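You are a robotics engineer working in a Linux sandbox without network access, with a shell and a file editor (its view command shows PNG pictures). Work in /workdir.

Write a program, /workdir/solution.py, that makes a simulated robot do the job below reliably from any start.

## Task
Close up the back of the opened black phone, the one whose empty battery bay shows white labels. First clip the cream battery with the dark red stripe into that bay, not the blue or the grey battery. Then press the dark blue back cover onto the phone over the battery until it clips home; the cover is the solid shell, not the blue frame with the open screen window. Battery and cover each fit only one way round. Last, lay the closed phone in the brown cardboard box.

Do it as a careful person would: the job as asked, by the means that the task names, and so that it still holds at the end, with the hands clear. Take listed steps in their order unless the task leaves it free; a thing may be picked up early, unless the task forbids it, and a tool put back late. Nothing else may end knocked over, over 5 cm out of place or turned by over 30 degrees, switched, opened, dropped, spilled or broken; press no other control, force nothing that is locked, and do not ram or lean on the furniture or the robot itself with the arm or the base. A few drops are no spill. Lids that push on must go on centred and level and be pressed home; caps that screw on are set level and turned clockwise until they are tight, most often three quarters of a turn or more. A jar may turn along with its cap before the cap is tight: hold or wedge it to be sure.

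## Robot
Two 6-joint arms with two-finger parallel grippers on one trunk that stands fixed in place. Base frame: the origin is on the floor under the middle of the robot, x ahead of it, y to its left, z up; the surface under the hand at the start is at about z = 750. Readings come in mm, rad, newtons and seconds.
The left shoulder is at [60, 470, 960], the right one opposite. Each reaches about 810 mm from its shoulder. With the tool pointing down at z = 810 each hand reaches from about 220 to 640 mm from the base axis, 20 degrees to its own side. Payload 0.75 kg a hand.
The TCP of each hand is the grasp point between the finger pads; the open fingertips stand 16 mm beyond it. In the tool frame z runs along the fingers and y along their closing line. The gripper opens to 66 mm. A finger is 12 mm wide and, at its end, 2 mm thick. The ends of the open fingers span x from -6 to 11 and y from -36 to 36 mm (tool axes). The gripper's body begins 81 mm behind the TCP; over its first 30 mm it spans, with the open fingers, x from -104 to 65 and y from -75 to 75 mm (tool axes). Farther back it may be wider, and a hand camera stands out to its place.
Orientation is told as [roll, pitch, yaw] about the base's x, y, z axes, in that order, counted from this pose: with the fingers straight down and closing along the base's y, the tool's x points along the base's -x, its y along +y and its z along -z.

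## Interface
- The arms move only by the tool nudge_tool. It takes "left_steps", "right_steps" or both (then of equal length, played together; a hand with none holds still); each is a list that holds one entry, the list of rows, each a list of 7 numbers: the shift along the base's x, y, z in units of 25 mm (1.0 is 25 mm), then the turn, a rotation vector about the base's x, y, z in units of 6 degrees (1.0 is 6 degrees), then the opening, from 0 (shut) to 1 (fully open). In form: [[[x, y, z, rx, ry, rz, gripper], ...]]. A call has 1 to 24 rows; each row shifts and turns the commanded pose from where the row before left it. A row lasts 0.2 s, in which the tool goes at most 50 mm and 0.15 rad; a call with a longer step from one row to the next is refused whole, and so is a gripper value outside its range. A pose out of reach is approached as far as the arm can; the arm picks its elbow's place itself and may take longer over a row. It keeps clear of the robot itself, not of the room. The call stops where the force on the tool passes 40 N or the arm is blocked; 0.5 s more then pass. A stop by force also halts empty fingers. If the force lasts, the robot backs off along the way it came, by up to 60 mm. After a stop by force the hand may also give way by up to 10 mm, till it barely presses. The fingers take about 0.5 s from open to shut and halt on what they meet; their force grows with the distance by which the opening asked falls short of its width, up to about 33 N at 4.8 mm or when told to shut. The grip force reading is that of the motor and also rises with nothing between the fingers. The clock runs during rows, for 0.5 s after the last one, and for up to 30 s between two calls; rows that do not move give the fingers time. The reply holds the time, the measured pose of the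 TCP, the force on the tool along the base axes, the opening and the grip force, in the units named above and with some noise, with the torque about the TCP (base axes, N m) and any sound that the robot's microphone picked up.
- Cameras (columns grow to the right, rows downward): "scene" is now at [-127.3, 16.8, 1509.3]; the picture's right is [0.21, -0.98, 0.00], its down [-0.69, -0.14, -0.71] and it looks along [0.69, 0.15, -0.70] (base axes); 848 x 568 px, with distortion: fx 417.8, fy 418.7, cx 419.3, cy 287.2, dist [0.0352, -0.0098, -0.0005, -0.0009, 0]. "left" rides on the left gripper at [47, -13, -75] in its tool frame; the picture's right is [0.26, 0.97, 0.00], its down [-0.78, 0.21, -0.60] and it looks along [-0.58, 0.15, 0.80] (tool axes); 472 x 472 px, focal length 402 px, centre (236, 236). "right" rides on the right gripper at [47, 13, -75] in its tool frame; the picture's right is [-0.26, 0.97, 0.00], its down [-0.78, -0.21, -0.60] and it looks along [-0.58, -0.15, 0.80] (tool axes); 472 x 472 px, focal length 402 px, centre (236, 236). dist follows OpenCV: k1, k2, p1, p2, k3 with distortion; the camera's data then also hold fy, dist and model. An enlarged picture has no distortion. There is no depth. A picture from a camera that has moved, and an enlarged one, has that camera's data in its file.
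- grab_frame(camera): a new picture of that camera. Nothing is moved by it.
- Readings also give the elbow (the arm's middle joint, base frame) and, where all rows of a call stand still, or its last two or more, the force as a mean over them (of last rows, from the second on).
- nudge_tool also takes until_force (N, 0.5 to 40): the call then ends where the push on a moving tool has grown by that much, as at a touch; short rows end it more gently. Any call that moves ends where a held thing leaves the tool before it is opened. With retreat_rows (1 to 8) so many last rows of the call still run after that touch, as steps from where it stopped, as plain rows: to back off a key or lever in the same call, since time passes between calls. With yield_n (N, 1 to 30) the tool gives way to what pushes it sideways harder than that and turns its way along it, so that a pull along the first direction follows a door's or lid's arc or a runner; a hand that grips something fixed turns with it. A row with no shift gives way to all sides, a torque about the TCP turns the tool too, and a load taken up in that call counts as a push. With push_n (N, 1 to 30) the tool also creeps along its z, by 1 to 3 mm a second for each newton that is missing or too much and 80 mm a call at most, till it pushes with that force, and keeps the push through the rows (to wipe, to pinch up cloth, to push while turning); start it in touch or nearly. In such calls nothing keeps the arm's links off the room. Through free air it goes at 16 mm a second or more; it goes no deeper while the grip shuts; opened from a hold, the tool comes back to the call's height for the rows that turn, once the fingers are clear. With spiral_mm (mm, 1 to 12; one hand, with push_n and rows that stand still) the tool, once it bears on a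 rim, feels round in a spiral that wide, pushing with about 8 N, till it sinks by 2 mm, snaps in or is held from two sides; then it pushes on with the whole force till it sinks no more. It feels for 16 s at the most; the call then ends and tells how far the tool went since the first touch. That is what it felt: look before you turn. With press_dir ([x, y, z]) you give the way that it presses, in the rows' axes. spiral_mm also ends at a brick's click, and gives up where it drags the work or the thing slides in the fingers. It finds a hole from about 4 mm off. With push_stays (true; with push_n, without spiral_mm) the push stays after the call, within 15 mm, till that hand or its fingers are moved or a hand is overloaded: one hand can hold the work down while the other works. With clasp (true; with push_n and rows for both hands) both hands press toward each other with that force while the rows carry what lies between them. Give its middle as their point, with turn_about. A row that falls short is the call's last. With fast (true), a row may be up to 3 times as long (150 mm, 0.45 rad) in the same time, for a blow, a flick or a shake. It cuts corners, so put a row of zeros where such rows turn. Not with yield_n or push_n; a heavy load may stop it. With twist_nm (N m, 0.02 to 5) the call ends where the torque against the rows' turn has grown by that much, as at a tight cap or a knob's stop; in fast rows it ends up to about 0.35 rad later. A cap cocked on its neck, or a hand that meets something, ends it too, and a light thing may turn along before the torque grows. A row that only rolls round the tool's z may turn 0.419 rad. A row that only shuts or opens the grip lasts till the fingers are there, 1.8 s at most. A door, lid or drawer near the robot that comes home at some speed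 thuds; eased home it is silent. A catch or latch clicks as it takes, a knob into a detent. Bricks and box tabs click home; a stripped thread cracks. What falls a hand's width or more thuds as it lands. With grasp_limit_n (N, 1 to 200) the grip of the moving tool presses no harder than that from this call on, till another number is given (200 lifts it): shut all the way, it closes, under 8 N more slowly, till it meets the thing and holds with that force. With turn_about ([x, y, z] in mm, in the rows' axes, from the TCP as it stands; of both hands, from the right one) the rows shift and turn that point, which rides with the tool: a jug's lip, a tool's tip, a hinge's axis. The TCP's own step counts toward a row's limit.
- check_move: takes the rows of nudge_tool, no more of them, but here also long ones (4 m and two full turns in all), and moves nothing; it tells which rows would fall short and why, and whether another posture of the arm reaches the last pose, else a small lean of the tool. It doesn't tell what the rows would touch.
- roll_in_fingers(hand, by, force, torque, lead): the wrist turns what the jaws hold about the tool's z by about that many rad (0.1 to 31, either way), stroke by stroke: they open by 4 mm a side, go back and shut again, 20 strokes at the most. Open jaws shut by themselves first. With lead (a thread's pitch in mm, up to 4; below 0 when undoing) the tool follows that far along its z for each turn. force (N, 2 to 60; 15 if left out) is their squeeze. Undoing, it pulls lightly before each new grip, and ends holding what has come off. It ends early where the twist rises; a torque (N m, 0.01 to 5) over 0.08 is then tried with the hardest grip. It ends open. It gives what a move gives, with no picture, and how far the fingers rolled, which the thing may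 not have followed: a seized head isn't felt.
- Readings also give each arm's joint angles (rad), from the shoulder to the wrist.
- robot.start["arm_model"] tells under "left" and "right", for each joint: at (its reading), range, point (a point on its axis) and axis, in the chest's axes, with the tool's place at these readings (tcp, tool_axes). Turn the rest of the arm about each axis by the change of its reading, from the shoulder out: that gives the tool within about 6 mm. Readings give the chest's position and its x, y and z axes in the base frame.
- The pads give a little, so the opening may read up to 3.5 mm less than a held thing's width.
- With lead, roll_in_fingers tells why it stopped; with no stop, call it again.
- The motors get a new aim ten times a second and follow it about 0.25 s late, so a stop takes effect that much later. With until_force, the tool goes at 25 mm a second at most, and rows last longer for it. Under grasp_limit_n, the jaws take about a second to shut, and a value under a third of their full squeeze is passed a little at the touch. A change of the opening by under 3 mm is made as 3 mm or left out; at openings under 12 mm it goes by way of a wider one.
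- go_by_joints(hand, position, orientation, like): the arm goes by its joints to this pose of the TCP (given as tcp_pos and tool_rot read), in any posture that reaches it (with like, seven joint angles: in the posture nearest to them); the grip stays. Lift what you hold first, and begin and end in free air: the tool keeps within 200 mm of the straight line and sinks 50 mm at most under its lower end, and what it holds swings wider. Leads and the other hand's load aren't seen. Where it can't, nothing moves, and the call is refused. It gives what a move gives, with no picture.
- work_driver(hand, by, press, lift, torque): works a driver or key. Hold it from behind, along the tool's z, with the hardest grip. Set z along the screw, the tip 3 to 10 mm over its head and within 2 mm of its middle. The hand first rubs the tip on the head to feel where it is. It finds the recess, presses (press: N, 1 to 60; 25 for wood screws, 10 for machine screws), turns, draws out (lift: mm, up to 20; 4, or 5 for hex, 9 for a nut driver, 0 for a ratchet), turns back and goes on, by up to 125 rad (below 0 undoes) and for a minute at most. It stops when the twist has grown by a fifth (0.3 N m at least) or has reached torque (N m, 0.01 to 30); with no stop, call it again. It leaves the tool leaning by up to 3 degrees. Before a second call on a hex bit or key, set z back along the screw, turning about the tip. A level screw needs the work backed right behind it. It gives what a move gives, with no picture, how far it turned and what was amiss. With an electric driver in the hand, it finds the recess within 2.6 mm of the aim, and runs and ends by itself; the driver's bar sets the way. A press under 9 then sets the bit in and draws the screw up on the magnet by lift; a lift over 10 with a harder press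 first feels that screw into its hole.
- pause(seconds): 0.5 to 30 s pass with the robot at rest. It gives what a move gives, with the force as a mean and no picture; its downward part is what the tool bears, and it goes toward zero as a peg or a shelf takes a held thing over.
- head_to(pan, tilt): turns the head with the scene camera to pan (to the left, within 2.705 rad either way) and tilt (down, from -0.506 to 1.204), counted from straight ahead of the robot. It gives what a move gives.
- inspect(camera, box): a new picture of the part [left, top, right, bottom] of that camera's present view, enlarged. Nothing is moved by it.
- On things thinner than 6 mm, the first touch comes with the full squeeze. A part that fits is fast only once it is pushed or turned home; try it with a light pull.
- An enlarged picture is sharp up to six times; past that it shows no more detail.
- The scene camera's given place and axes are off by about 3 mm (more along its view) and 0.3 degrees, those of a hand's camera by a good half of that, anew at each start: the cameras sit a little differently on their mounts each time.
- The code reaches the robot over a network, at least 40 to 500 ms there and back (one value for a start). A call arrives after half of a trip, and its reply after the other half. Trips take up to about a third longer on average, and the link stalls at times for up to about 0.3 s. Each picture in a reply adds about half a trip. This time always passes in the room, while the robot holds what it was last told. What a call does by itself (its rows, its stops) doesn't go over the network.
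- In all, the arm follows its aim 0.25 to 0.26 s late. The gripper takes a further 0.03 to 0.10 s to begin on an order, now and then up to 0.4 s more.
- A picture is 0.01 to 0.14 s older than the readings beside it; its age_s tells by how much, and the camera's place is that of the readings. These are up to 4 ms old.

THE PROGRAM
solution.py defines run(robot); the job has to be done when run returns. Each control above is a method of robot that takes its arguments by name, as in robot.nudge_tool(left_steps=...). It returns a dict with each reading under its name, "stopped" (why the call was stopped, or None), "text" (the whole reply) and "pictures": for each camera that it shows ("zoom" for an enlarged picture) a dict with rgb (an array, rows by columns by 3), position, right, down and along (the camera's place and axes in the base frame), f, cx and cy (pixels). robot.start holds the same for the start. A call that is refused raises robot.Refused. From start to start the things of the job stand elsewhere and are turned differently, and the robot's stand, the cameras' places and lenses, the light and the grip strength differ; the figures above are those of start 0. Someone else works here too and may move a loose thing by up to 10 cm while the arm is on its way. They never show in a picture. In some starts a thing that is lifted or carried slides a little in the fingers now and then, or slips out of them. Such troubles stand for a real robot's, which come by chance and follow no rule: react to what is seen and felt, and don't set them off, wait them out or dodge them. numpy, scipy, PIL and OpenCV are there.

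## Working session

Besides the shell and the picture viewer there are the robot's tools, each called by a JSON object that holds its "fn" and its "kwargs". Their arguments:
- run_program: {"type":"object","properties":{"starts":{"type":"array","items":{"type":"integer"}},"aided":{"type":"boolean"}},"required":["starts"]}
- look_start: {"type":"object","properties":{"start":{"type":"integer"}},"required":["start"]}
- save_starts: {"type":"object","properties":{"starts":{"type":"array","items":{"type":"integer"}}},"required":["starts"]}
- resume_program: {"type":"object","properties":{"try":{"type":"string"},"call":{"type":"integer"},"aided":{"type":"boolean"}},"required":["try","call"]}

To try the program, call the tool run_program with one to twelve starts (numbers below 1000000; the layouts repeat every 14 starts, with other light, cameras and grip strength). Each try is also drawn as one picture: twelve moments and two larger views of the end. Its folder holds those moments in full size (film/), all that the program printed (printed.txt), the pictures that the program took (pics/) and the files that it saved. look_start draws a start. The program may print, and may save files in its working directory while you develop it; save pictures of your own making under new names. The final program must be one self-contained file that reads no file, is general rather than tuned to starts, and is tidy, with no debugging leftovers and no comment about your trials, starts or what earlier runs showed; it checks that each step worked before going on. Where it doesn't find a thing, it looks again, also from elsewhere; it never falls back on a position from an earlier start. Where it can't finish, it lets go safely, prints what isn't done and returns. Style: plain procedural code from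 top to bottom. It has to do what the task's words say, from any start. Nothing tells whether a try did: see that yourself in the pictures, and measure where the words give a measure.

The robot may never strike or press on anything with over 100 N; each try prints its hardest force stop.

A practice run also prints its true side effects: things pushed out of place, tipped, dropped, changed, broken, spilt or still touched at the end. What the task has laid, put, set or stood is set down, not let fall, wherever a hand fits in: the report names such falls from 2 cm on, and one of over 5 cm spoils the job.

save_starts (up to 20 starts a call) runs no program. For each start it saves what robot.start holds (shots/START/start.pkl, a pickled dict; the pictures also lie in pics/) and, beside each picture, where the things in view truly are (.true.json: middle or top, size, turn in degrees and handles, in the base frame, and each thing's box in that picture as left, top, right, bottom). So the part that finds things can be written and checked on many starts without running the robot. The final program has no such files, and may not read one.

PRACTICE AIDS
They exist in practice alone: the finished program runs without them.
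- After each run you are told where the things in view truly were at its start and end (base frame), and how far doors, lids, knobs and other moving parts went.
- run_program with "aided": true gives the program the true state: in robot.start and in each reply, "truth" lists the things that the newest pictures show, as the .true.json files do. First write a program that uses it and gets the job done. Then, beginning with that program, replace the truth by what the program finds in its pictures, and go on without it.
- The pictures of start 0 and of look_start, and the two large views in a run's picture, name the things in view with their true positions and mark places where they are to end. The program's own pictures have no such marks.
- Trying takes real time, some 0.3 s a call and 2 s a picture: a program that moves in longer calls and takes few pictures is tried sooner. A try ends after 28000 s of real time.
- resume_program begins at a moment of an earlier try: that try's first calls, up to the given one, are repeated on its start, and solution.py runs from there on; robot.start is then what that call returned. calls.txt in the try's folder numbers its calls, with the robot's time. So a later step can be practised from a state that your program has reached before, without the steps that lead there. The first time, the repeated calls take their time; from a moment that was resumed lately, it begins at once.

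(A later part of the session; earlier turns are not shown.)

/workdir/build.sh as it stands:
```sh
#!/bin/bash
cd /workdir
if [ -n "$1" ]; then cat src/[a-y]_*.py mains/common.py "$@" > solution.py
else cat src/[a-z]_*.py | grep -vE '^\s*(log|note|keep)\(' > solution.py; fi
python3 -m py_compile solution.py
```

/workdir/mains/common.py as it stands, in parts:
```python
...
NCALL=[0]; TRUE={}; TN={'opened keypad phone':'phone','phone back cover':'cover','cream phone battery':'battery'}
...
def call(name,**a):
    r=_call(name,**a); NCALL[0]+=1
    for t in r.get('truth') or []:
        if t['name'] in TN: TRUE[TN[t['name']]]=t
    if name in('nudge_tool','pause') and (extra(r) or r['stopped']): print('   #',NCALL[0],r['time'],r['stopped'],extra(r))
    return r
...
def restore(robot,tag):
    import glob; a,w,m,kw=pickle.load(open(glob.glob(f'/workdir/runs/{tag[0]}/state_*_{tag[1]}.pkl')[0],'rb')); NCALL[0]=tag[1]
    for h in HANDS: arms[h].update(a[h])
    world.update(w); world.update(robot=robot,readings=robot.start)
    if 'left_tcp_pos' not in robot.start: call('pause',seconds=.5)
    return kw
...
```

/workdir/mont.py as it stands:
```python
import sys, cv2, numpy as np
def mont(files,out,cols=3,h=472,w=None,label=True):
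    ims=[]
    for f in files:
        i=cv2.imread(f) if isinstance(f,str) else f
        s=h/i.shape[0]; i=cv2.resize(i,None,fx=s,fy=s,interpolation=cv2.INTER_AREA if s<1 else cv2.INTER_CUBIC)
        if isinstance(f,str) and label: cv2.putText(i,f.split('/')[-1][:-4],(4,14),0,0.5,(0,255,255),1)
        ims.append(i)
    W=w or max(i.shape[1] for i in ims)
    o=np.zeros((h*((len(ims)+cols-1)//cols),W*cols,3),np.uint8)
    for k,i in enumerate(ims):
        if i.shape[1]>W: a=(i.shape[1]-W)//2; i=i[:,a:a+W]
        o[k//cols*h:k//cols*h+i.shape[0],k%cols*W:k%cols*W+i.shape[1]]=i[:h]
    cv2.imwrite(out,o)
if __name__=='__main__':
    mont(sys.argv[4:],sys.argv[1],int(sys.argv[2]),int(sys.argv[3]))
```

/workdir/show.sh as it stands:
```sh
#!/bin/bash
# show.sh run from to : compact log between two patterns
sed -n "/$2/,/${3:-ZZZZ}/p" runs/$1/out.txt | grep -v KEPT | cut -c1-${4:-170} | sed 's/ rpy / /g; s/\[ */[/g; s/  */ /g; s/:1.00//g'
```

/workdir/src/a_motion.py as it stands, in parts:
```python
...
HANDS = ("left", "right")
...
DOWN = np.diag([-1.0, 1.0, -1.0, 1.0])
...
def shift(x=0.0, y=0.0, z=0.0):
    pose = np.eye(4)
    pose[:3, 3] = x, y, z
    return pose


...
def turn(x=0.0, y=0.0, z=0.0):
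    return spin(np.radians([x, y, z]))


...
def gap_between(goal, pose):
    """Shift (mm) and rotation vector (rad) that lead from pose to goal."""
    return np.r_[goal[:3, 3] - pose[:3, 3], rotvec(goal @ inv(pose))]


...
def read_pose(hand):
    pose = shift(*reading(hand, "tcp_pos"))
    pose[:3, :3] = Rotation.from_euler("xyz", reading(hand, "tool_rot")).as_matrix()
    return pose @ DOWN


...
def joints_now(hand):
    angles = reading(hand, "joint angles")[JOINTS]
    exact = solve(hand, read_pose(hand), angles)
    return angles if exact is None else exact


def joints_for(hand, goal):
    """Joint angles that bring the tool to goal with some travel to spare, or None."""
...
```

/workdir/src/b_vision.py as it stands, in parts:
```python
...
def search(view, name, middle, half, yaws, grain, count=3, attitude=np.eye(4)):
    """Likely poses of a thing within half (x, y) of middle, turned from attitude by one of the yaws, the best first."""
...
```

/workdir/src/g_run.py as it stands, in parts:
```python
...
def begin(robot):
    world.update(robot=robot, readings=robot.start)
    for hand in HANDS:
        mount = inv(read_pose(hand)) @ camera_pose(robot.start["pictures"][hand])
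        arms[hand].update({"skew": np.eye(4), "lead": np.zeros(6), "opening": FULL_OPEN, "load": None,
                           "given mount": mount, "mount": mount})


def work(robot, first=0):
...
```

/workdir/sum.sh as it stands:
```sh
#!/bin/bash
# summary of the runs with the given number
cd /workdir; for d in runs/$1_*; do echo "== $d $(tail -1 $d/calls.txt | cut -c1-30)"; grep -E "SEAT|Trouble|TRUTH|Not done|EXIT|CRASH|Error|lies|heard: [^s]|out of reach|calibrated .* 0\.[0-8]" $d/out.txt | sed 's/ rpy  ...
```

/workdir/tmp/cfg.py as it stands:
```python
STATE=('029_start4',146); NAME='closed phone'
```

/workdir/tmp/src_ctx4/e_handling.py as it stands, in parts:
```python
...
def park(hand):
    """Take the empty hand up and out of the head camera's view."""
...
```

```bash
cd /workdir && ./sum.sh 032 140 | awk '{k=$0; sub(/^ *# [0-9]+ [0-9.]+/,"",k); if(k!=p) print; p=k}' | head -120
```

```text
== runs/032_start1 169 280.7 s nudge_tool
 calibrated right 0.8333333333333334
 SEAT battery [0.4 0.1 1.1] [-1.2 -2.3 0.3] true [0. 0. 2.] yaw 0 tilt 1
 SEAT battery [-0.1 0. 0.5] [0.1 -2.4 0.1] true [0. 0. 2.] yaw 0 tilt 1
 SEAT cover [1.1 3.8 0.7] [0.3 1. 0.2] true [0. 0. 2.] yaw -1 tilt 1
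 SEAT cover [0.1 4.2 -0.2] [0.9 0.7 0.4] true [0. 0. 2.] yaw -1 tilt 1
 lies [-15.9 -1.8 -39.4] [-0.5 1.9 -91.7]
== runs/032_start12 699 708.1 s grab_frame
TROUBLE clip the battery into the phone: the right arm was stopped: stopped in row 21 (right hand): the held thing left the tool; the comman
 TRUTH phone[258, -12, 756] yaw -90 tilt 1 cover[350, 150, 781] yaw 0 tilt 0 battery[257, -53, 764] yaw -83 tilt 1
 SEAT battery [20.3 -1.8 7.7] [-0.3 -1.1 6.5] true [19. -1. 8.] yaw 7 tilt 1
TROUBLE clip the battery into the phone: the battery did not clip in
 TRUTH phone[258, -12, 756] yaw -90 tilt 1 cover[350, 150, 781] yaw 0 tilt 0 battery[236, -189, 753] yaw -60 tilt 0
 # 119 160.6 None ["right hand out of reach, approached as far as the arm can: row 2 (row 2: the arm would meet the robot's body; short by 4
 # 121 161.7 None ["right hand out of reach, approached as far as the arm can: row 1 (row 1: the arm would meet the robot's body; short by 4
 # 126 166.0 None ["right hand out of reach, approached as far as the arm can: row 3 (row 3: the arm would meet the robot's body; short by 4
 # 128 167.1 None ["right hand out of reach, approached as far as the arm can: row 1 (row 1: the arm would meet the robot's body; short by 4
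 # 133 171.4 None ["right hand out of reach, approached as far as the arm can: row 3 (row 3: the arm would meet the robot's body; short by 4
 # 135 172.4 None ["right hand out of reach, approached as far as the arm can: row 1 (row 1: the arm would meet the robot's body; short by 4
 # 140 176.6 None ["right hand out of reach, approached as far as the arm can: row 2 (row 2: the arm would meet the robot's body; short by 4
 # 142 177.6 None ["right hand out of reach, approached as far as the arm can: row 1 (row 1: the arm would meet the robot's body; short by 5
 # 147 181.8 None ["right hand out of reach, approached as far as the arm can: row 2 (row 2: the arm would meet the robot's body; short by 5
 # 149 182.8 None ["right hand out of reach, approached as far as the arm can: row 1 (row 1: the arm would meet the robot's body; short by 4
 # 154 187.0 None ["right hand out of reach, approached as far as the arm can: row 2 (row 2: the arm would meet the robot's body; short by 4
 # 156 188.1 None ["right hand out of reach, approached as far as the arm can: row 1 (row 1: the arm would meet the robot's body; short by 4
TROUBLE clip the battery into the phone: the fingers do not come to the right place at the battery
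 TRUTH phone[258, -12, 756] yaw -90 tilt 1 cover[350, 150, 781] yaw 0 tilt 0 battery[236, -189, 753] yaw -60 tilt 0
 # 179 217.9 None ["right hand out of reach, approached as far as the arm can: row 1 (row 1: the arm would meet the robot's body; short by 4
 # 181 219.0 None ["right hand out of reach, approached as far as the arm can: row 1 (row 1: the arm would meet the robot's body; short by 5
 # 186 223.1 None ["right hand out of reach, approached as far as the arm can: row 2 (row 2: the arm would meet the robot's body; short by 4
 # 188 224.2 None ["right hand out of reach, approached as far as the arm can: row 1 (row 1: the arm would meet the robot's body; short by 3
 # 193 228.5 None ["right hand out of reach, approached as far as the arm can: row 2 (row 2: the arm would meet the robot's body; short by 5
 # 195 229.5 None ["right hand out of reach, approached as far as the arm can: row 1 (row 1: the arm would meet the robot's body; short by 5
 # 200 233.9 None ["right hand out of reach, approached as far as the arm can: row 3 (row 3: the arm would meet the robot's body; short by 5
 # 202 234.9 None ["right hand out of reach, approached as far as the arm can: row 1 (row 1: the arm would meet the robot's body; short by 5
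 # 207 239.0 None ["right hand out of reach, approached as far as the arm can: row 2 (row 2: the arm would meet the robot's body; short by 4
 # 209 240.1 None ["right hand out of reach, approached as far as the arm can: row 1 (row 1: the arm would meet the robot's body; short by 6
 # 214 244.4 None ["right hand out of reach, approached as far as the arm can: row 3 (row 3: the arm would meet the robot's body; short by 4
 # 216 245.5 None ["right hand out of reach, approached as far as the arm can: row 1 (row 1: the arm would meet the robot's body; short by 5
TROUBLE clip the battery into the phone: the fingers do not come to the right place at the battery
 TRUTH phone[258, -12, 756] yaw -90 tilt 1 cover[350, 150, 781] yaw 0 tilt 0 battery[236, -189, 753] yaw -60 tilt 0
 # 239 275.1 None ["right hand out of reach, approached as far as the arm can: row 1 (row 1: the arm would meet the robot's body; short by 5
 # 244 278.8 None ["right hand out of reach, approached as far as the arm can: row 3 (row 3: the arm would meet the robot's body; short by 4
 # 246 279.8 None ["right hand out of reach, approached as far as the arm can: row 1 (row 1: the arm would meet the robot's body; short by 3
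 # 248 280.9 None ["right hand out of reach, approached as far as the arm can: row 1 (row 1: the arm would meet the robot's body; short by 5
 # 253 285.0 None ["right hand out of reach, approached as far as the arm can: row 2 (row 2: the arm would meet the robot's body; short by 4
 # 255 286.1 None ["right hand out of reach, approached as far as the arm can: row 1 (row 1: the arm would meet the robot's body; short by 4
 # 260 290.0 None ["right hand out of reach, approached as far as the arm can: row 1 (row 1: the arm would meet the robot's body; short by 5
 # 267 295.1 None ["right hand out of reach, approached as far as the arm can: row 2 (row 2: the arm would meet the robot's body; short by 4
 # 269 296.2 None ["right hand out of reach, approached as far as the arm can: row 1 (row 1: the arm would meet the robot's body; short by 5
 # 274 300.7 None ["right hand out of reach, approached as far as the arm can: row 3 (row 3: the arm would meet the robot's body; short by 4
 # 276 301.8 None ["right hand out of reach, approached as far as the arm can: row 1 (row 1: the arm would meet the robot's body; short by 5
TROUBLE clip the battery into the phone: the fingers do not come to the right place at the battery
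 TRUTH phone[258, -12, 756] yaw -90 tilt 1 cover[350, 150, 781] yaw 0 tilt 0 battery[236, -189, 753] yaw -60 tilt 0
 # 299 331.9 None ["right hand out of reach, approached as far as the arm can: row 2 (row 2: the arm would meet the robot's body; short by 4
 # 301 332.9 None ["right hand out of reach, approached as far as the arm can: row 1 (row 1: the arm would meet the robot's body; short by 4
 # 306 336.9 None ["right hand out of reach, approached as far as the arm can: row 1 (row 1: the arm would meet the robot's body; short by 3
 # 308 337.9 None ["right hand out of reach, approached as far as the arm can: row 1 (row 1: the arm would meet the robot's body; short by 5
 # 313 342.1 None ["right hand out of reach, approached as far as the arm can: row 2 (row 2: the arm would meet the robot's body; short by 4
 # 315 343.4 None ["right hand out of reach, approached as far as the arm can: row 1 (row 1: the arm would meet the robot's body; short by 5
 # 320 347.5 None ["right hand out of reach, approached as far as the arm can: row 2 (row 2: the arm would meet the robot's body; short by 3
 # 322 348.6 None ["right hand out of reach, approached as far as the arm can: row 1 (row 1: the arm would meet the robot's body; short by 5
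 # 327 352.8 None ["right hand out of reach, approached as far as the arm can: row 2 (row 2: the arm would meet the robot's body; short by 3
 # 329 354.1 None ["right hand out of reach, approached as far as the arm can: row 2 (row 2: the arm would meet the robot's body; short by 5
 # 334 358.4 None ["right hand out of reach, approached as far as the arm can: row 2 (row 2: the arm would meet the robot's body; short by 4
 # 336 359.5 None ["right hand out of reach, approached as far as the arm can: row 1 (row 1: the arm would meet the robot's body; short by 5
TROUBLE clip the battery into the phone: the fingers do not come to the right place at the battery
 TRUTH phone[258, -12, 756] yaw -90 tilt 1 cover[350, 150, 781] yaw 0 tilt 0 battery[236, -189, 753] yaw -60 tilt 0
 # 359 389.9 None ["right hand out of reach, approached as far as the arm can: row 2 (row 2: the arm would meet the robot's body; short by 4
 # 361 390.9 None ["right hand out of reach, approached as far as the arm can: row 1 (row 1: the arm would meet the robot's body; short by 5
 # 366 395.6 None ["right hand out of reach, approached as far as the arm can: row 4 (row 4: the arm would meet the robot's body; short by 5
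 # 368 396.7 None ["right hand out of reach, approached as far as the arm can: row 1 (row 1: the arm would meet the robot's body; short by 5
 # 373 401.1 None ["right hand out of reach, approached as far as the arm can: row 3 (row 3: the arm would meet the robot's body; short by 4
 # 375 402.1 None ["right hand out of reach, approached as far as the arm can: row 1 (row 1: the arm would meet the robot's body; short by 4
 # 380 406.5 None ["right hand out of reach, approached as far as the arm can: row 3 (row 3: the arm would meet the robot's body; short by 4
 # 382 407.6 None ["right hand out of reach, approached as far as the arm can: row 1 (row 1: the arm would meet the robot's body; short by 4
 # 387 411.9 None ["right hand out of reach, approached as far as the arm can: row 3 (row 3: the arm would meet the robot's body; short by 4
 # 389 412.9 None ["right hand out of reach, approached as far as the arm can: row 1 (row 1: the arm would meet the robot's body; short by 4
 # 394 417.3 None ["right hand out of reach, approached as far as the arm can: row 3 (row 3: the arm would meet the robot's body; short by 5
 # 396 418.3 None ["right hand out of reach, approached as far as the arm can: row 1 (row 1: the arm would meet the robot's body; short by 5
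TROUBLE clip the battery into the phone: the fingers do not come to the right place at the battery
 TRUTH phone[258, -12, 756] yaw -90 tilt 1 cover[350, 150, 781] yaw 0 tilt 0 battery[236, -189, 753] yaw -60 tilt 0
 # 419 448.3 None ["right hand out of reach, approached as far as the arm can: row 1 (row 1: the arm would meet the robot's body; short by 4
 # 426 453.4 None ["right hand out of reach, approached as far as the arm can: row 2 (row 2: the arm would meet the robot's body; short by 4
 # 428 454.5 None ["right hand out of reach, approached as far as the arm can: row 1 (row 1: the arm would meet the robot's body; short by 4
 # 440 463.9 None ["right hand out of reach, approached as far as the arm can: row 3 (row 3: the arm would meet the robot's body; short by 4
 # 442 464.9 None ["right hand out of reach, approached as far as the arm can: row 1 (row 1: the arm would meet the robot's body; short by 5
 # 447 469.1 None ["right hand out of reach, approached as far as the arm can: row 2 (row 2: the arm would meet the robot's body; short by 5
 # 449 470.2 None ["right hand out of reach, approached as far as the arm can: row 1 (row 1: the arm would meet the robot's body; short by 4
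 # 454 474.4 None ["right hand out of reach, approached as far as the arm can: row 2 (row 2: the arm would meet the robot's body; short by 3
 # 456 475.5 None ["right hand out of reach, approached as far as the arm can: row 1 (row 1: the arm would meet the robot's body; short by 5
TROUBLE clip the battery into the phone: the fingers do not come to the right place at the battery
 TRUTH phone[258, -12, 756] yaw -90 tilt 1 cover[350, 150, 781] yaw 0 tilt 0 battery[236, -189, 753] yaw -60 tilt 0
 # 479 505.6 None ["right hand out of reach, approached as far as the arm can: row 2 (row 2: the arm would meet the robot's body; short by 5
 # 481 506.7 None ["right hand out of reach, approached as far as the arm can: row 1 (row 1: the arm would meet the robot's body; short by 5
 # 486 510.9 None ["right hand out of reach, approached as far as the arm can: row 2 (row 2: the arm would meet the robot's body; short by 4
 # 488 511.9 None ["right hand out of reach, approached as far as the arm can: row 1 (row 1: the arm would meet the robot's body; short by 5
 # 493 516.2 None ["right hand out of reach, approached as far as the arm can: row 3 (row 3: the arm would meet the robot's body; short by 5
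 # 495 517.3 None ["right hand out of reach, approached as far as the arm can: row 1 (row 1: the arm would meet the robot's body; short by 3
 # 500 521.8 None ["right hand out of reach, approached as far as the arm can: row 3 (row 3: the arm would meet the robot's body; short by 4
 # 502 522.9 None ["right hand out of reach, approached as far as the arm can: row 1 (row 1: the arm would meet the robot's body; short by 5
 # 507 527.2 None ["right hand out of reach, approached as far as the arm can: row 3 (row 3: the arm would meet the robot's body; short by 4
 # 509 528.2 None ["right hand out of reach, approached as far as the arm can: row 1 (row 1: the arm would meet the robot's body; short by 4
 # 514 532.6 None ["right hand out of reach, approached as far as the arm can: row 3 (row 3: the arm would meet the robot's body; short by 5
 # 516 533.6 None ["right hand out of reach, approached as far as the arm can: row 1 (row 1: the arm would meet the robot's body; short by 5
TROUBLE clip the battery into the phone: the fingers do not come to the right place at the battery
 TRUTH phone[258, -12, 756] yaw -90 tilt 1 cover[350, 150, 781] yaw 0 tilt 0 battery[236, -189, 753] yaw -60 tilt 0
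 # 539 563.9 None ["right hand out of reach, approached as far as the arm can: row 2 (row 2: the arm would meet the robot's body; short by 5
 # 541 565.0 None ["right hand out of reach, approached as far as the arm can: row 1 (row 1: the arm would meet the robot's body; short by 4
 # 546 569.0 None ["right hand out of reach, approached as far as the arm can: row 1 (row 1: the arm would meet the robot's body; short by 5
 # 548 570.1 None ["right hand out of reach, approached as far as the arm can: row 1 (row 1: the arm would meet the robot's body; short by 6
 # 553 574.0 None ["right hand out of reach, approached as far as the arm can: row 1 (row 1: the arm would meet the robot's body; short by 4
 # 558 577.8 None ["right hand out of reach, approached as far as the arm can: row 3 (row 3: the arm would meet the robot's body; short by 5
 # 560 578.8 None ["right hand out of reach, approached as far as the arm can: row 1 (row 1: the arm would meet the robot's body; short by 4
 # 562 579.9 None ["right hand out of reach, approached as far as the arm can: row 1 (row 1: the arm would meet the robot's body; short by 5
 # 567 584.2 None ["right hand out of reach, approached as far as the arm can: row 3 (row 3: the arm would meet the robot's body; short by 4
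 # 569 585.2 None ["right hand out of reach, approached as far as the arm can: row 1 (row 1: the arm would meet the robot's body; short by 4
 # 574 589.3 None ["right hand out of reach, approached as far as the arm can: row 2 (row 2: the arm would meet the robot's body; short by 5
 # 576 590.6 None ["right hand out of reach, approached as far as the arm can: row 1 (row 1: the arm would meet the robot's body; short by 5
TROUBLE clip the battery into the phone: the fingers do not come to the right place at the battery
```

```bash
cd /workdir && cat > sum.py <<'E'
import sys,glob,re
lim=int(sys.argv[2]) if len(sys.argv)>2 else 9
for d in sorted(glob.glob(f'/workdir/runs/{sys.argv[1]}*')):
    L=open(d+'/out.txt').read().split('\n'); out=[]; n=0
    for l in L:
        m=re.search(r'#\s?(\d+)',l); n=m.group(1) if m and ('[' in l) else n
        if not re.search(r'SEAT|Trouble|TRUTH|Not done|EXIT|CRASH|Error|lies|heard: [^s]|calibrated .* 0\.[0-7]',l): continue
        l=re.sub(r' +',' ',l.replace(' rpy ',' ')); l=l.replace('[ ','[').replace(' ]',']')
        l=re.sub(r'Trouble while trying to [^:]*:',f'! #{n}',l); l=re.sub(r'the (left|right) arm was stopped: stopped in row \d+ \(\w+ hand\):',r'\1 STOP',l); l=re.sub(r'; the command.*','',l)
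        l=l.replace('the held thing left the tool','SLIP').replace(' yaw ',' y').replace(' tilt ',' t').replace('.]',']').replace('. ',' ')
        if l.startswith(' SEAT') and out and out[-1].startswith(l[:11]): continue
        if 'TRUTH' in l:
            if any(l==o for o in out): continue
        elif out and re.sub(r'#\d+','',l)==re.sub(r'#\d+','',out[-1]): continue
        out.append(l)
    print('==',d[14:],open(d+'/calls.txt').read().strip().split('\n')[-1][:14],'reach:',sum('out of reach' in l for l in L),'troubles:',sum('Trouble' in l for l in L),'DONE' if 'Done.' in L else 'NOT DONE')
    for l in out[:lim]: print(l[:135])
E
for s in 13 3 5 8; do python3 sum.py 032_start$s 16; done
```

```text
== 032_start13 455 653.8 s nu reach: 0 troubles: 8 DONE
! #52 right STOP the force on the tool passed its limit at 40 N (the readings are from after the stop)
 TRUTH phone[276, 9, 756] y-90 t1 cover[350, 200, 781] y0 t0 battery[358, -8, 753] y6 t0
! #96 right STOP the force on the tool passed its limit at 40 N (the readings are from after the stop)
 TRUTH phone[273, 11, 756] y-90 t1 cover[350, 200, 781] y0 t0 battery[360, 7, 753] y3 t0
! #118 right STOP the force on the tool passed its limit at 40 N (the readings are from after the stop)
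 TRUTH phone[273, 11, 756] y-90 t1 cover[350, 200, 781] y0 t0 battery[362, 20, 753] y2 t0
! #164 the battery is not where the right hand expects it
 TRUTH phone[272, 9, 756] y-90 t1 cover[350, 200, 781] y0 t0 battery[365, 31, 753] y4 t0
! #186 right STOP the force on the tool passed its limit at 40 N (the readings are from after the stop)
 TRUTH phone[272, 9, 756] y-90 t1 cover[350, 200, 781] y0 t0 battery[366, 37, 753] y7 t0
! #203 right STOP SLIP
 TRUTH phone[273, 9, 756] y-91 t1 cover[350, 200, 781] y0 t0 battery[366, 37, 753] y7 t0
! #250 right STOP the force on the tool passed its limit at 40 N (the readings are from after the stop)
 TRUTH phone[243, -21, 756] y-90 t1 cover[350, 200, 781] y0 t0 battery[365, 48, 753] y18 t0
 SEAT battery [0.7 -0 4] [-1.8 -6.3 -1] true [1 0 5] y-1 t7
! #399 the cover is not where the left hand expects it
== 032_start3 225 307.2 s nu reach: 4 troubles: 2 DONE
 SEAT battery [0.4 -0.1 1.1] [-0.6 -2 -0.3] true [1 0 2] y0 t1
! #115 left STOP SLIP
 TRUTH phone[263, -16, 756] y-90 t1 battery[263, -38, 758] y-90 t1 cover[289, 100, 754] y-46 t0
 SEAT cover [0.7 0.2 0] [0.7 0.6 0.1] true [0 0 2] y0 t1
! #185 right STOP SLIP
 TRUTH phone[267, -11, 756] y-91 t1 battery[266, -33, 758] y-91 t1 cover[267, -11, 759] y-91 t1
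 lies [14.2 -0.1 -46.6] [0.9 -1.1 93.6]
== 032_start5 649 1105.9 s g reach: 50 troubles: 12 NOT DONE
 SEAT battery [0.4 0.1 0.9] [-1.5 -1.8 0.4] true [-0 0 2] y0 t1
! #114 the cover is not where the left hand expects it
 TRUTH phone[276, -22, 756] y-91 t1 battery[276, -43, 758] y-91 t1 cover[268, -11, 777] y-91 t8
! #116 left STOP SLIP
 TRUTH phone[276, -22, 756] y-91 t1 battery[276, -43, 758] y-91 t1 cover[245, 175, 754] y-63 t0
! #151 the cover is not where the left hand expects it
 TRUTH phone[276, -22, 756] y-91 t1 battery[276, -43, 758] y-91 t1 cover[268, -12, 776] y-90 t8
! #216 the cover is not where the left hand expects it
 TRUTH phone[276, -22, 756] y-91 t1 battery[276, -43, 758] y-91 t1 cover[268, -11, 776] y-91 t7
! #281 the cover is not where the left hand expects it
 TRUTH phone[276, -22, 756] y-91 t1 battery[276, -43, 758] y-91 t1 cover[269, -11, 776] y-91 t7
! #369 the cover is not where the left hand expects it
 TRUTH phone[274, -45, 756] y-91 t1 battery[274, -66, 758] y-90 t1 cover[266, -34, 777] y-90 t7
! #399 left STOP SLIP
 TRUTH phone[274, -45, 756] y-91 t1 battery[274, -66, 758] y-90 t1 cover[278, 123, 754] y-66 t0
! #434 the cover is not where the left hand expects it
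== 032_start8 532 879.0 s gr reach: 3 troubles: 16 NOT DONE
! #60 right STOP SLIP
 TRUTH phone[272, -19, 756] y-90 t1 battery[264, -51, 764] y-89 t1 cover[350, 100, 781] y0 t0
 SEAT battery [10.9 -8.7 7.2] [-0.5 -1.3 0.8] true [10 -8 8] y1 t1
! #98 the battery did not clip in
 TRUTH phone[272, -19, 756] y-90 t1 battery[232, -158, 753] y-60 t0 cover[350, 100, 781] y0 t0
 SEAT battery [0.2 -0.2 0.5] [-2.1 -0.9 0.2] true [0 -1 2] y0 t1
! #177 left STOP SLIP
 TRUTH phone[275, -16, 756] y-90 t1 battery[275, -38, 758] y-90 t1 cover[276, 55, 759] y-42 t13
 SEAT cover [-69.7 0.8 1.9] [-12.4 -0.4 47.2] true [-71 1 2] y48 t13
! #230 the cover is not where the left hand expects it
 TRUTH phone[275, -16, 756] y-90 t1 battery[275, -38, 758] y-90 t1 cover[271, 124, 754] y-63 t0
 SEAT cover [1.5 0.6 -0.1] [0.5 -0.2 -0.4] true [1 -0 2] y-1 t1
! #302 right STOP the force on the tool passed its limit at 40 N (the readings are from after the stop)
 TRUTH phone[565, -28, 827] y7 t28 battery[585, -24, 845] y7 t28 cover[564, -28, 830] y7 t28
! #327 right STOP SLIP
 TRUTH phone[274, -18, 756] y-90 t1 battery[585, -24, 845] y7 t28 cover[274, -17, 759] y-91 t1
```

```bash
cd /workdir && ./show.sh 032_start13 "STEP clip" "Trouble" 200 | tail -32; cat runs/032_start13/calls.txt | sed -n 44,54p
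```

```text
 STEP clip the battery into the phone
 [3] #10 battery [343. -42.8 798.4] [-1.2 -1. 0. ] body cap stripe:0.91
 [4] #11 phone [330.2 21. 758. ] [-0.8 -0.4 -1.4] bay body label plates
 lay out phone right [275. 10. 760.5] [-3.2 0. 10.4]
 [5] #15 phone [330.9 12.4 759.7] [-1.4 0.5 1.1] bay:0.82 body:0.94 label plates
 [6] #17 phone [331.8 14. 760. ] [0.1 -0.3 -1.1] bay:0.86 body:0.91 label plates
 [7] #19 phone [331.1 19.8 760. ] [-0.1 -0.2 0.9] bay:0.98 body label plates
 [8] #21 phone [331.3 19.6 759.8] [-0.1 -0.3 0.9] bay:0.81 body label plates
 miss [1.1 0.1 0. ]
 [9] #24 phone [331.9 21.5 776.9] [0.3 -0.6 1.7] bay:0.68 body label plates
 lifts [24 36 44 44 44 44 44 44 44 44 44 44 44 44 44 40]
 [10] #26 phone [275.7 -0.1 779.8] [1.1 -2.8 -90. ] bay body label plates
 press [6. 14.1 7.8] [276.2 9.1 769.9]
 press [-1.4 -1. 8.5] [276.3 9. 769.8]
 [11] #33 phone [277.8 8.1 759.7] [-0.6 1. -90.2] bay body label plates
 [12] #37 phone [277.5 9. 760.9] [-1.2 1.5 -90.2] bay body label plates
 [13] #39 phone [278.4 7.4 760.1] [0.1 0. -90.1] bay body label plates
 [14] #41 phone [278.3 7.5 760. ] [0.1 0. -90.1] bay:0.91 body label plates
 [15] #43 phone [278. 7.4 760. ] [0.1 0. -90.1] bay:0.96 body label plates
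 [16] #47 battery [363.9 -22.5 762.3] [-5.1 1.9 1.2] body:0.95 cap:0.94 stripe:0.81
 [17] #49 battery [359.8 -20.5 754.9] [-0.4 -3.7 -0.1] body:0.78 cap stripe:0.69
 [18] #51 battery [360.8 -14.1 754.5] [-0.1 -2.9 4. ] body:0.75 cap:0.88 stripe:0.60
 # 52 73.4 stopped in row 4 (right hand): the force on the tool passed its limit at 40 N (the readings are from after the stop); the commanded pose is now the measured one ['stops so far: 1, the har
Trouble while trying to clip the battery into the phone: the right arm was stopped: stopped in row 4 (right hand): the force on the tool passed its limit at 40 N (the readings are from after the stop)
44 57.6 s nudge_tool
45 59.1 s nudge_tool
46 63.6 s nudge_tool
47 63.7 s grab_frame
48 68.4 s nudge_tool
49 68.5 s grab_frame
50 71.3 s nudge_tool
51 71.5 s grab_frame
52 73.4 s nudge_tool
53 73.5 s grab_frame
54 75.1 s nudge_tool
```

```bash
cd /workdir && ./show.sh 032_start5 "STEP press" "Trouble" 200 | tail -12; ./show.sh 032_start8 "STEP lay" "Trouble" 200 | head -24 | tail -16
```

```text
 [40] #103 cover [349. 97.5 784. ] [-0.2 -0.8 0.3] body:0.97 windows
 miss [0.2 0.3 0.6]
 [41] #106 cover [349.8 95.9 800.6] [-0.4 -0.9 0.5] body:0.80 windows
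 lifts [0 0 0 0 0 0 0 0 0 0 0 0 0 0 0]
 [42] #108 cover [240.4 31.1 793.7] [6.4 -2.6 -91.3] body:0.96 windows
 [43] #109 loaded phone [275. -24.5 761.8] [0. -0. -90.8] body
 moved [0.3 0.4 0.1] [0. -0. 0.1]
 [44] #111 cover [256.1 0.7 787.6] [8.2 -3.1 -90.6] body windows:0.35
 [45] #112 plain phone [275.2 -24.7 761.6] [0.2 -0. -90.8] body:0.00
 moved [0.3 0.4 0.1] [0. -0. 0.1]
 [46] #114 cover [265.6 -13. 780.4] [8.3 -3.4 -90.9] body windows:0.17
Trouble while trying to press the back cover home: the cover is not where the left hand expects it
 STEP lay the phone in the box
 [99] #285 box [573.9 -39.1 813. ] [0.3 -0.1 174.1] body:0.99
 [100] #286 closed phone [273.4 -18.3 767.7] [-1. -0.1 -89.6] body:0.99 windows
 laying right [11.3 -7.3 -46.9] [0. 31. 12.9] 0 [0.821, 1.129, 0.739, -0.421, 0.911, -2.261]
 [101] #289 closed phone [278.5 -20. 761.6] [0.3 -1. -89.6] body:0.92 windows:0.79
 [102] #291 closed phone [278.3 -20.2 762. ] [-0.1 0.8 -89.5] body windows:0.82
 [103] #293 closed phone [278.2 -20.6 761.9] [-0.1 0.8 -89.5] body windows:0.81
 [104] #295 closed phone [277.8 -20.6 761.7] [-0.1 0.8 -89.5] body windows:0.81
 miss [-0. 0.7 0.6]
 [105] #298 closed phone [278.9 -19.7 776.3] [-0.1 0.7 -89.7] body windows:0.81
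 lifts [0 0 0 0 0 0 0 0 8 12 12 12 12 8 8 8 12 12 12 12 0 0]
 [106] #300 closed phone [564.6 -26.7 855.5] [-1. -26.8 8.3] body windows:0.77
 [107] #301 box [573.9 -39.1 813. ] [0.4 -0.1 174.1] body:0.98
 # 302 467.4 stopped in row 5 (right hand): the force on the tool passed its limit at 40 N (the readings are from after the stop); the commanded pose is now the measured one ['stops so far: 1, the h
Trouble while trying to lay the phone in the box: the right arm was stopped: stopped in row 5 (right hand): the force on the tool passed its limit at 40 N (the readings are from after the stop); the c
```

```bash
cd /workdir && python3 - <<'E'
from mont import mont
mont([f'runs/032_start13/v{i:03d}.jpg' for i in (3,10,12,16)]+[f'runs/032_start5/v{i:03d}.jpg' for i in (42,44,46)]+['runs/032_start8/v104.jpg'],'tmp/a.png',4,350)
E
python3 - <<'E'
import json,glob
for f in sorted(glob.glob('/workdir/runs/032_start13/pics/0[0-4]*.json'))[:0]: print(f)
E
ls runs/032_start13 | grep -v '^[vw][0-9]' | head -30 | tr '\n' ' '
```

```text
calls.txt film film.png out.txt pics printed.txt solution.py state_battery_tucked_317.pkl state_cover_tucked_407.pkl state_step0_9.pkl state_step1_327.pkl state_step2_418.pkl state_step3_452.pkl state_step4_455.pkl state_trouble_119.pkl state_trouble_165.pkl state_trouble_187.pkl state_trouble_204.pkl state_trouble_251.pkl state_trouble_400.pkl state_trouble_53.pkl state_trouble_97.pkl 
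```

View /workdir/tmp/a.png

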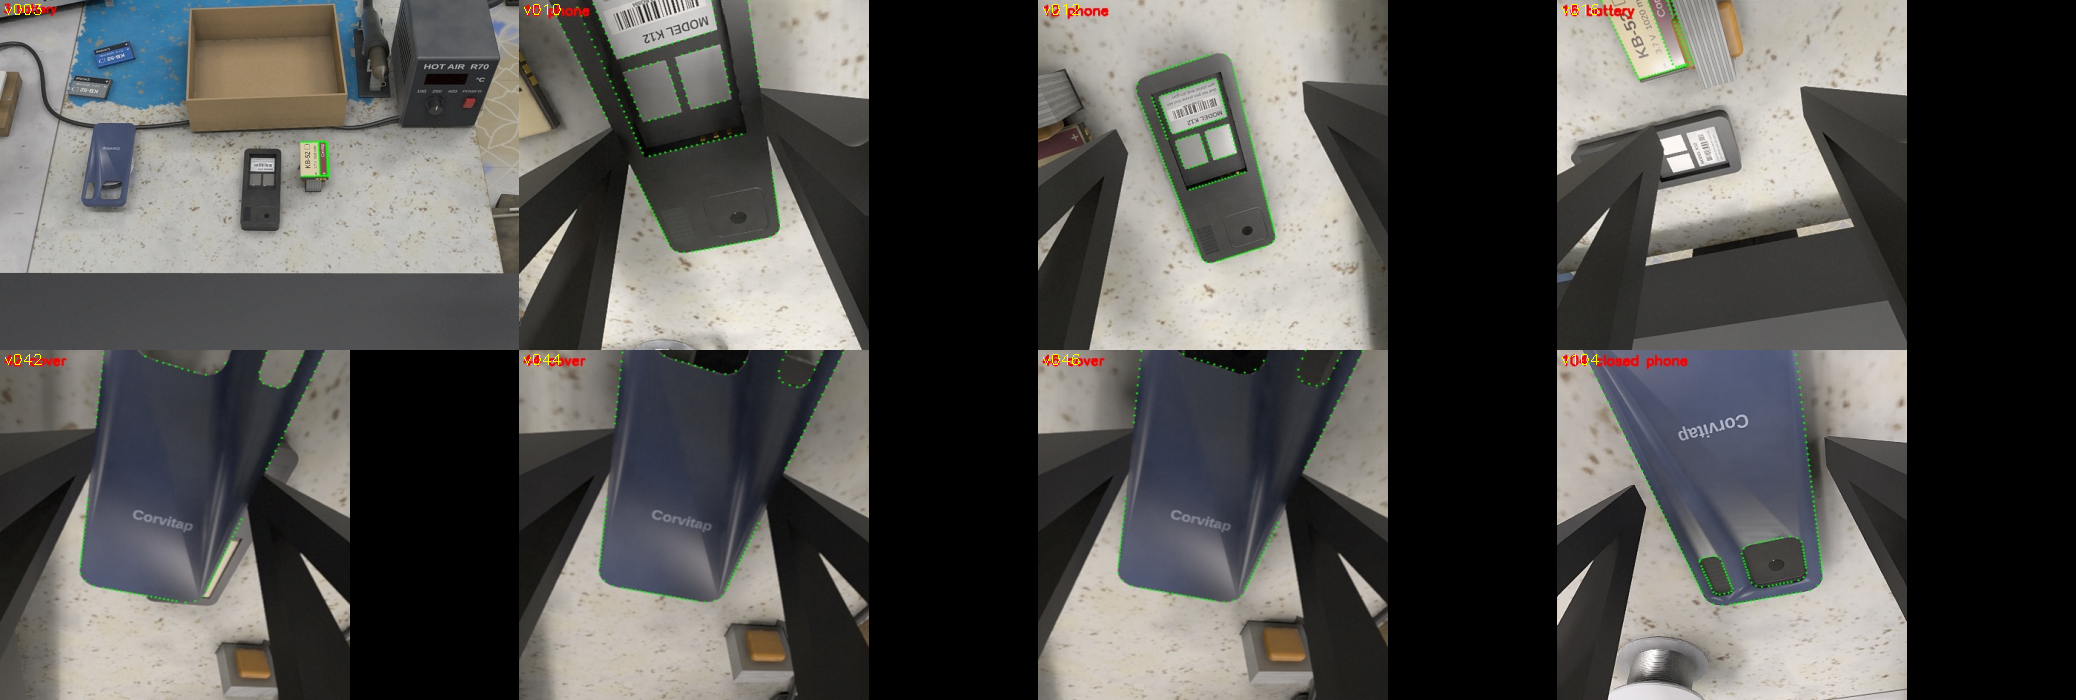

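```bash
cd /workdir && ls runs/032_start8/state_step2* && python3 - <<'E'
s=open('mains/common.py').read()
s=s.replace('''    for t in r.get('truth') or []:''','''    if name=='nudge_tool':
        h='left' if 'left_steps' in a else 'right'
        open('trace.txt','a').write(f"{NCALL[0]} {h[0]} n{len(a[h+'_steps'][0])} q{np.round(r[h+'_joint angles'],3)[[0,1,3,5]].tolist()} p{np.round(r[h+'_tcp_pos']).astype(int).tolist()} F{np.round(r[h+'_contact_force']).astype(int).tolist()} o{r[h+'_opening']} {'STOP' if r['stopped'] else ''}\\n")
    for t in r.get('truth') or []:''')
open('mains/common.py','w').write(s)
E
cat > mains/res.py <<'E'
def test(robot):
    restore(robot,STATE); work(robot,FIRST)
E
echo "STATE=('032_start8',284); FIRST=3; ATTEMPTS=1" > tmp/cfg.py; ./build.sh mains/res.py tmp/cfg.py
```

```text
runs/032_start8/state_step2_282.pkl
```

{"fn": "resume_program", "kwargs": {"try": "032_start8", "call": 284, "aided": true}}

```text
start 8: the program ran to its end; ended at 436 s after 0 calls; force stops 0; side effects: none; picture: runs/033_start8/film.png
truly, at the start (base frame, mm): opened keypad phone middle [268.0, -12.0, 756.0], turned 107.0 degrees; box for repaired phones top [574.0, -39.0, 752.0], turned 174.0 degrees; phone back cover middle [350.0, 100.0, 781.0], turned 90.0 degrees; solder wire spool middle [366.0, 100.0, 763.0], turned 90.0 degrees; cream phone battery middle [350.0, -150.0, 788.0], turned 90.0 degrees; small transformer middle [354.0, -151.0, 767.0], turned 90.0 degrees; hot air station flex middle [463.0, 68.0, 757.0]; hot air heat knob middle [419.0, -302.0, 808.0], turned to -0.0 degrees (shut -120.0, open 120.0); grey phone battery middle [495.0, 150.0, 753.0], turned 172.0 degrees; hot air switch middle [424.0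, -345.0, 807.0], turned to 12.0 degrees (shut 12.0, open -12.0); hot air station plug middle [460.0, 300.0, 783.0], turned 90.0 degrees; hot air station middle [495.0, -316.0, 817.0], turned -90.0 degrees; blue phone battery middle [555.0, 125.0, 753.0], turned -160.0 degrees; hot air handpiece middle [534.0, -238.0, 795.0], turned -180.0 degrees; box for repaired phones middle [574.0, -39.0, 780.0], turned 174.0 degrees; hot air cradle middle [543.0, -238.0, 780.0], turned 90.0 degrees
truly, at the end (base frame, mm): opened keypad phone middle [276.0, -17.0, 756.0], turned 1.0 degrees; box for repaired phones top [574.0, -39.0, 752.0], turned 174.0 degrees; green flux lid middle [280.0, 430.0, 771.0], turned 90.0 degrees; hot air heat knob middle [419.0, -302.0, 808.0], turned to -0.0 degrees (shut -120.0, open 120.0); hot air switch middle [424.0, -345.0, 807.0], turned to 12.0 degrees (shut 12.0, open -12.0); flux jar middle [280.0, 430.0, 762.0], turned 90.0 degrees; hot air station plug middle [460.0, 300.0, 783.0], turned 90.0 degrees; charging hub plug middle [460.0, 397.0, 783.0], turned 90.0 degrees; small transformer middle [354.0, -150.0, 767.0], turned 90.0 degrees; hot air station middle [495.0, -316.0, 817.0], turned -90.0 degrees; parts tray middle [280.0, 550.0, 759.0], turned 90.0 degrees; black phone charger middle [460.0, 494.0, 792.0], turned 90.0 degrees; solder wire spool middle [366.0, 100.0, 763.0], turned 90.0 degrees; hot air handpiece middle [534.0, -238.0, 795.0], turned -180.0 degrees; phone back cover middle [276.0, -17.0, 759.0], turned 0.0 degrees; hot air cradle middle [543.0, -238.0, 780.0], turned 90.0 degrees
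truly, parts that move: hot air heat knob turns from -120 (shut) to 120 (open) degrees: -0 at the start, -0 to -0 on the way, -0 at the end; hot air switch turns from 12 (shut) to -12 (open) degrees: 12 at the start, 12 to 12 on the way, 12 at the end
```

```bash
cd /workdir && cat > mains/probe.py <<'E'
def test(robot):
    begin(robot)
    for hand in HANDS: park(hand)
    hand='right'; first=True
    for z,tilt in ((772,0),(830,0),(772,-12)):
      for y in (-260,-180,-100,-20,60):
        row=[]
        for yaw in (0,45,90,135,180,-135,-90,-45):
            lo,hi=120,330
            def ok(x):
                goal=shift(x,y,z)@turn(y=tilt)@turn(z=yaw)@DOWN
                if joints_for(hand,goal) is None: return None
                g=gap_between(goal,read_pose(hand)); g[5]=joints_now(hand)[5]*0+g[5]
                r=robot.check_move(right_steps=[[[*map(float,g[:3]/25),*map(float,np.degrees(g[3:])/6),1.0]]])
                if x==225 and yaw==0 and y==-180: print(r['text'][:600])
                return 'body' not in r['text']
            for _ in range(5):
                x=(lo+hi)/2; r=ok(x)
                if r is None: hi=-1; break
                if r: hi=x
                else: lo=x
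            row.append(int(hi))
        print(z,tilt,y,row)
E
./build.sh mains/probe.py
```

```text
(no output)
```

{"fn": "run_program", "kwargs": {"starts": [12], "aided": true}}

```text
start 12: the program ran to its end; ended at 75 s after 578 calls; force stops 0; side effects: none; picture: runs/034_start12/film.png
truly, at the start (base frame, mm): opened keypad phone middle [297.0, 64.0, 756.0], turned 76.0 degrees; box for repaired phones top [535.0, 0.0, 752.0], turned 96.0 degrees; phone back cover middle [350.0, 150.0, 781.0], turned 90.0 degrees; solder wire spool middle [366.0, 150.0, 763.0], turned 90.0 degrees; cream phone battery middle [350.0, -100.0, 788.0], turned 90.0 degrees; small transformer middle [354.0, -101.0, 767.0], turned 90.0 degrees; hot air station flex middle [463.0, 118.0, 757.0]; hot air heat knob middle [419.0, -252.0, 808.0], turned to -0.0 degrees (shut -120.0, open 120.0); grey phone battery middle [495.0, 200.0, 753.0], turned 172.0 degrees; hot air switch middle [424.0, -295.0, 807.0], turned to 12.0 degrees (shut 12.0, open -12.0); hot air station plug middle [460.0, 350.0, 783.0], turned 90.0 degrees; hot air station middle [495.0, -266.0, 817.0], turned -90.0 degrees; blue phone battery middle [555.0, 175.0, 753.0], turned -160.0 degrees; box for repaired phones middle [535.0, 0.0, 780.0], turned 96.0 degrees; hot air handpiece middle [534.0, -188.0, 795.0], turned -180.0 degrees; charging hub plug middle [460.0, 447.0, 783.0], turned 90.0 degrees
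truly, at the end (base frame, mm): opened keypad phone middle [297.0, 64.0, 756.0], turned 76.0 degrees; box for repaired phones top [535.0, 0.0, 752.0], turned 96.0 degrees; hot air switch middle [424.0, -295.0, 807.0], turned to 12.0 degrees (shut 12.0, open -12.0); hot air heat knob middle [419.0, -252.0, 808.0], turned to -0.0 degrees (shut -120.0, open 120.0); green flux lid middle [280.0, 480.0, 771.0], turned 90.0 degrees; flux jar middle [280.0, 480.0, 762.0], turned 90.0 degrees; phone back cover middle [350.0, 150.0, 781.0], turned 90.0 degrees; hot air station plug middle [460.0, 350.0, 783.0], turned 90.0 degrees; solder wire spool middle [366.0, 150.0, 763.0], turned 90.0 degrees; hot air station middle [495.0, -266.0, 817.0], turned -90.0 degrees; cream phone battery middle [350.0, -100.0, 788.0], turned 90.0 degrees; small transformer middle [354.0, -101.0, 767.0], turned 90.0 degrees; parts tray middle [280.0, 600.0, 759.0], turned 90.0 degrees; grey phone battery middle [495.0, 200.0, 753.0], turned 172.0 degrees; hot air station flex middle [463.0, 118.0, 757.0]; hot air handpiece middle [534.0, -188.0, 795.0], turned -180.0 degrees
truly, parts that move: hot air heat knob turns from -120 (shut) to 120 (open) degrees: -0 at the start, -0 to -0 on the way, -0 at the end; hot air switch turns from 12 (shut) to -12 (open) degrees: 12 at the start, 12 to 12 on the way, 12 at the end
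```

```bash
cd /workdir && cut -c1-330 runs/034_start12/out.txt | tail -24
```

```text
772 0 -260 [205, 238, 238, 238, 211, -1, 238, 244]
every row is in reach
772 0 -180 [205, 238, 238, 238, 211, 231, 238, 238]
772 0 -100 [211, 238, 238, 238, 211, 225, 238, 238]
772 0 -20 [205, 238, 238, 238, 211, 225, 238, 244]
772 0 60 [205, 238, 238, 238, 211, 218, 238, 244]
830 0 -260 [192, 211, 218, 211, 185, 126, 218, 211]
every row is in reach
830 0 -180 [192, 211, 218, 211, 185, 126, 218, 211]
830 0 -100 [192, 211, 218, 211, 185, 126, 218, 211]
830 0 -20 [192, 218, 218, 211, 185, 126, 218, 218]
830 0 60 [192, 218, 218, 211, 185, 126, 218, 218]
772 -12 -260 [218, 251, 251, 251, 225, 238, -1, 251]
right hand would fall short: row 1 (row 1: the arm would meet the robot's body; short by 4.0 mm and 0.0 rad; no clear posture reaches the last pose from here; it does with the tool turned by [-0.175, 0.192, -0.035] rad about the base axes)
772 -12 -180 [244, 251, 251, 251, 225, 225, -1, 251]
772 -12 -100 [251, 251, 251, 251, 225, 218, -1, 257]
772 -12 -20 [218, 251, 251, 251, 225, 218, -1, 257]
772 -12 60 [251, 251, 251, 251, 225, 218, 270, 257]
```

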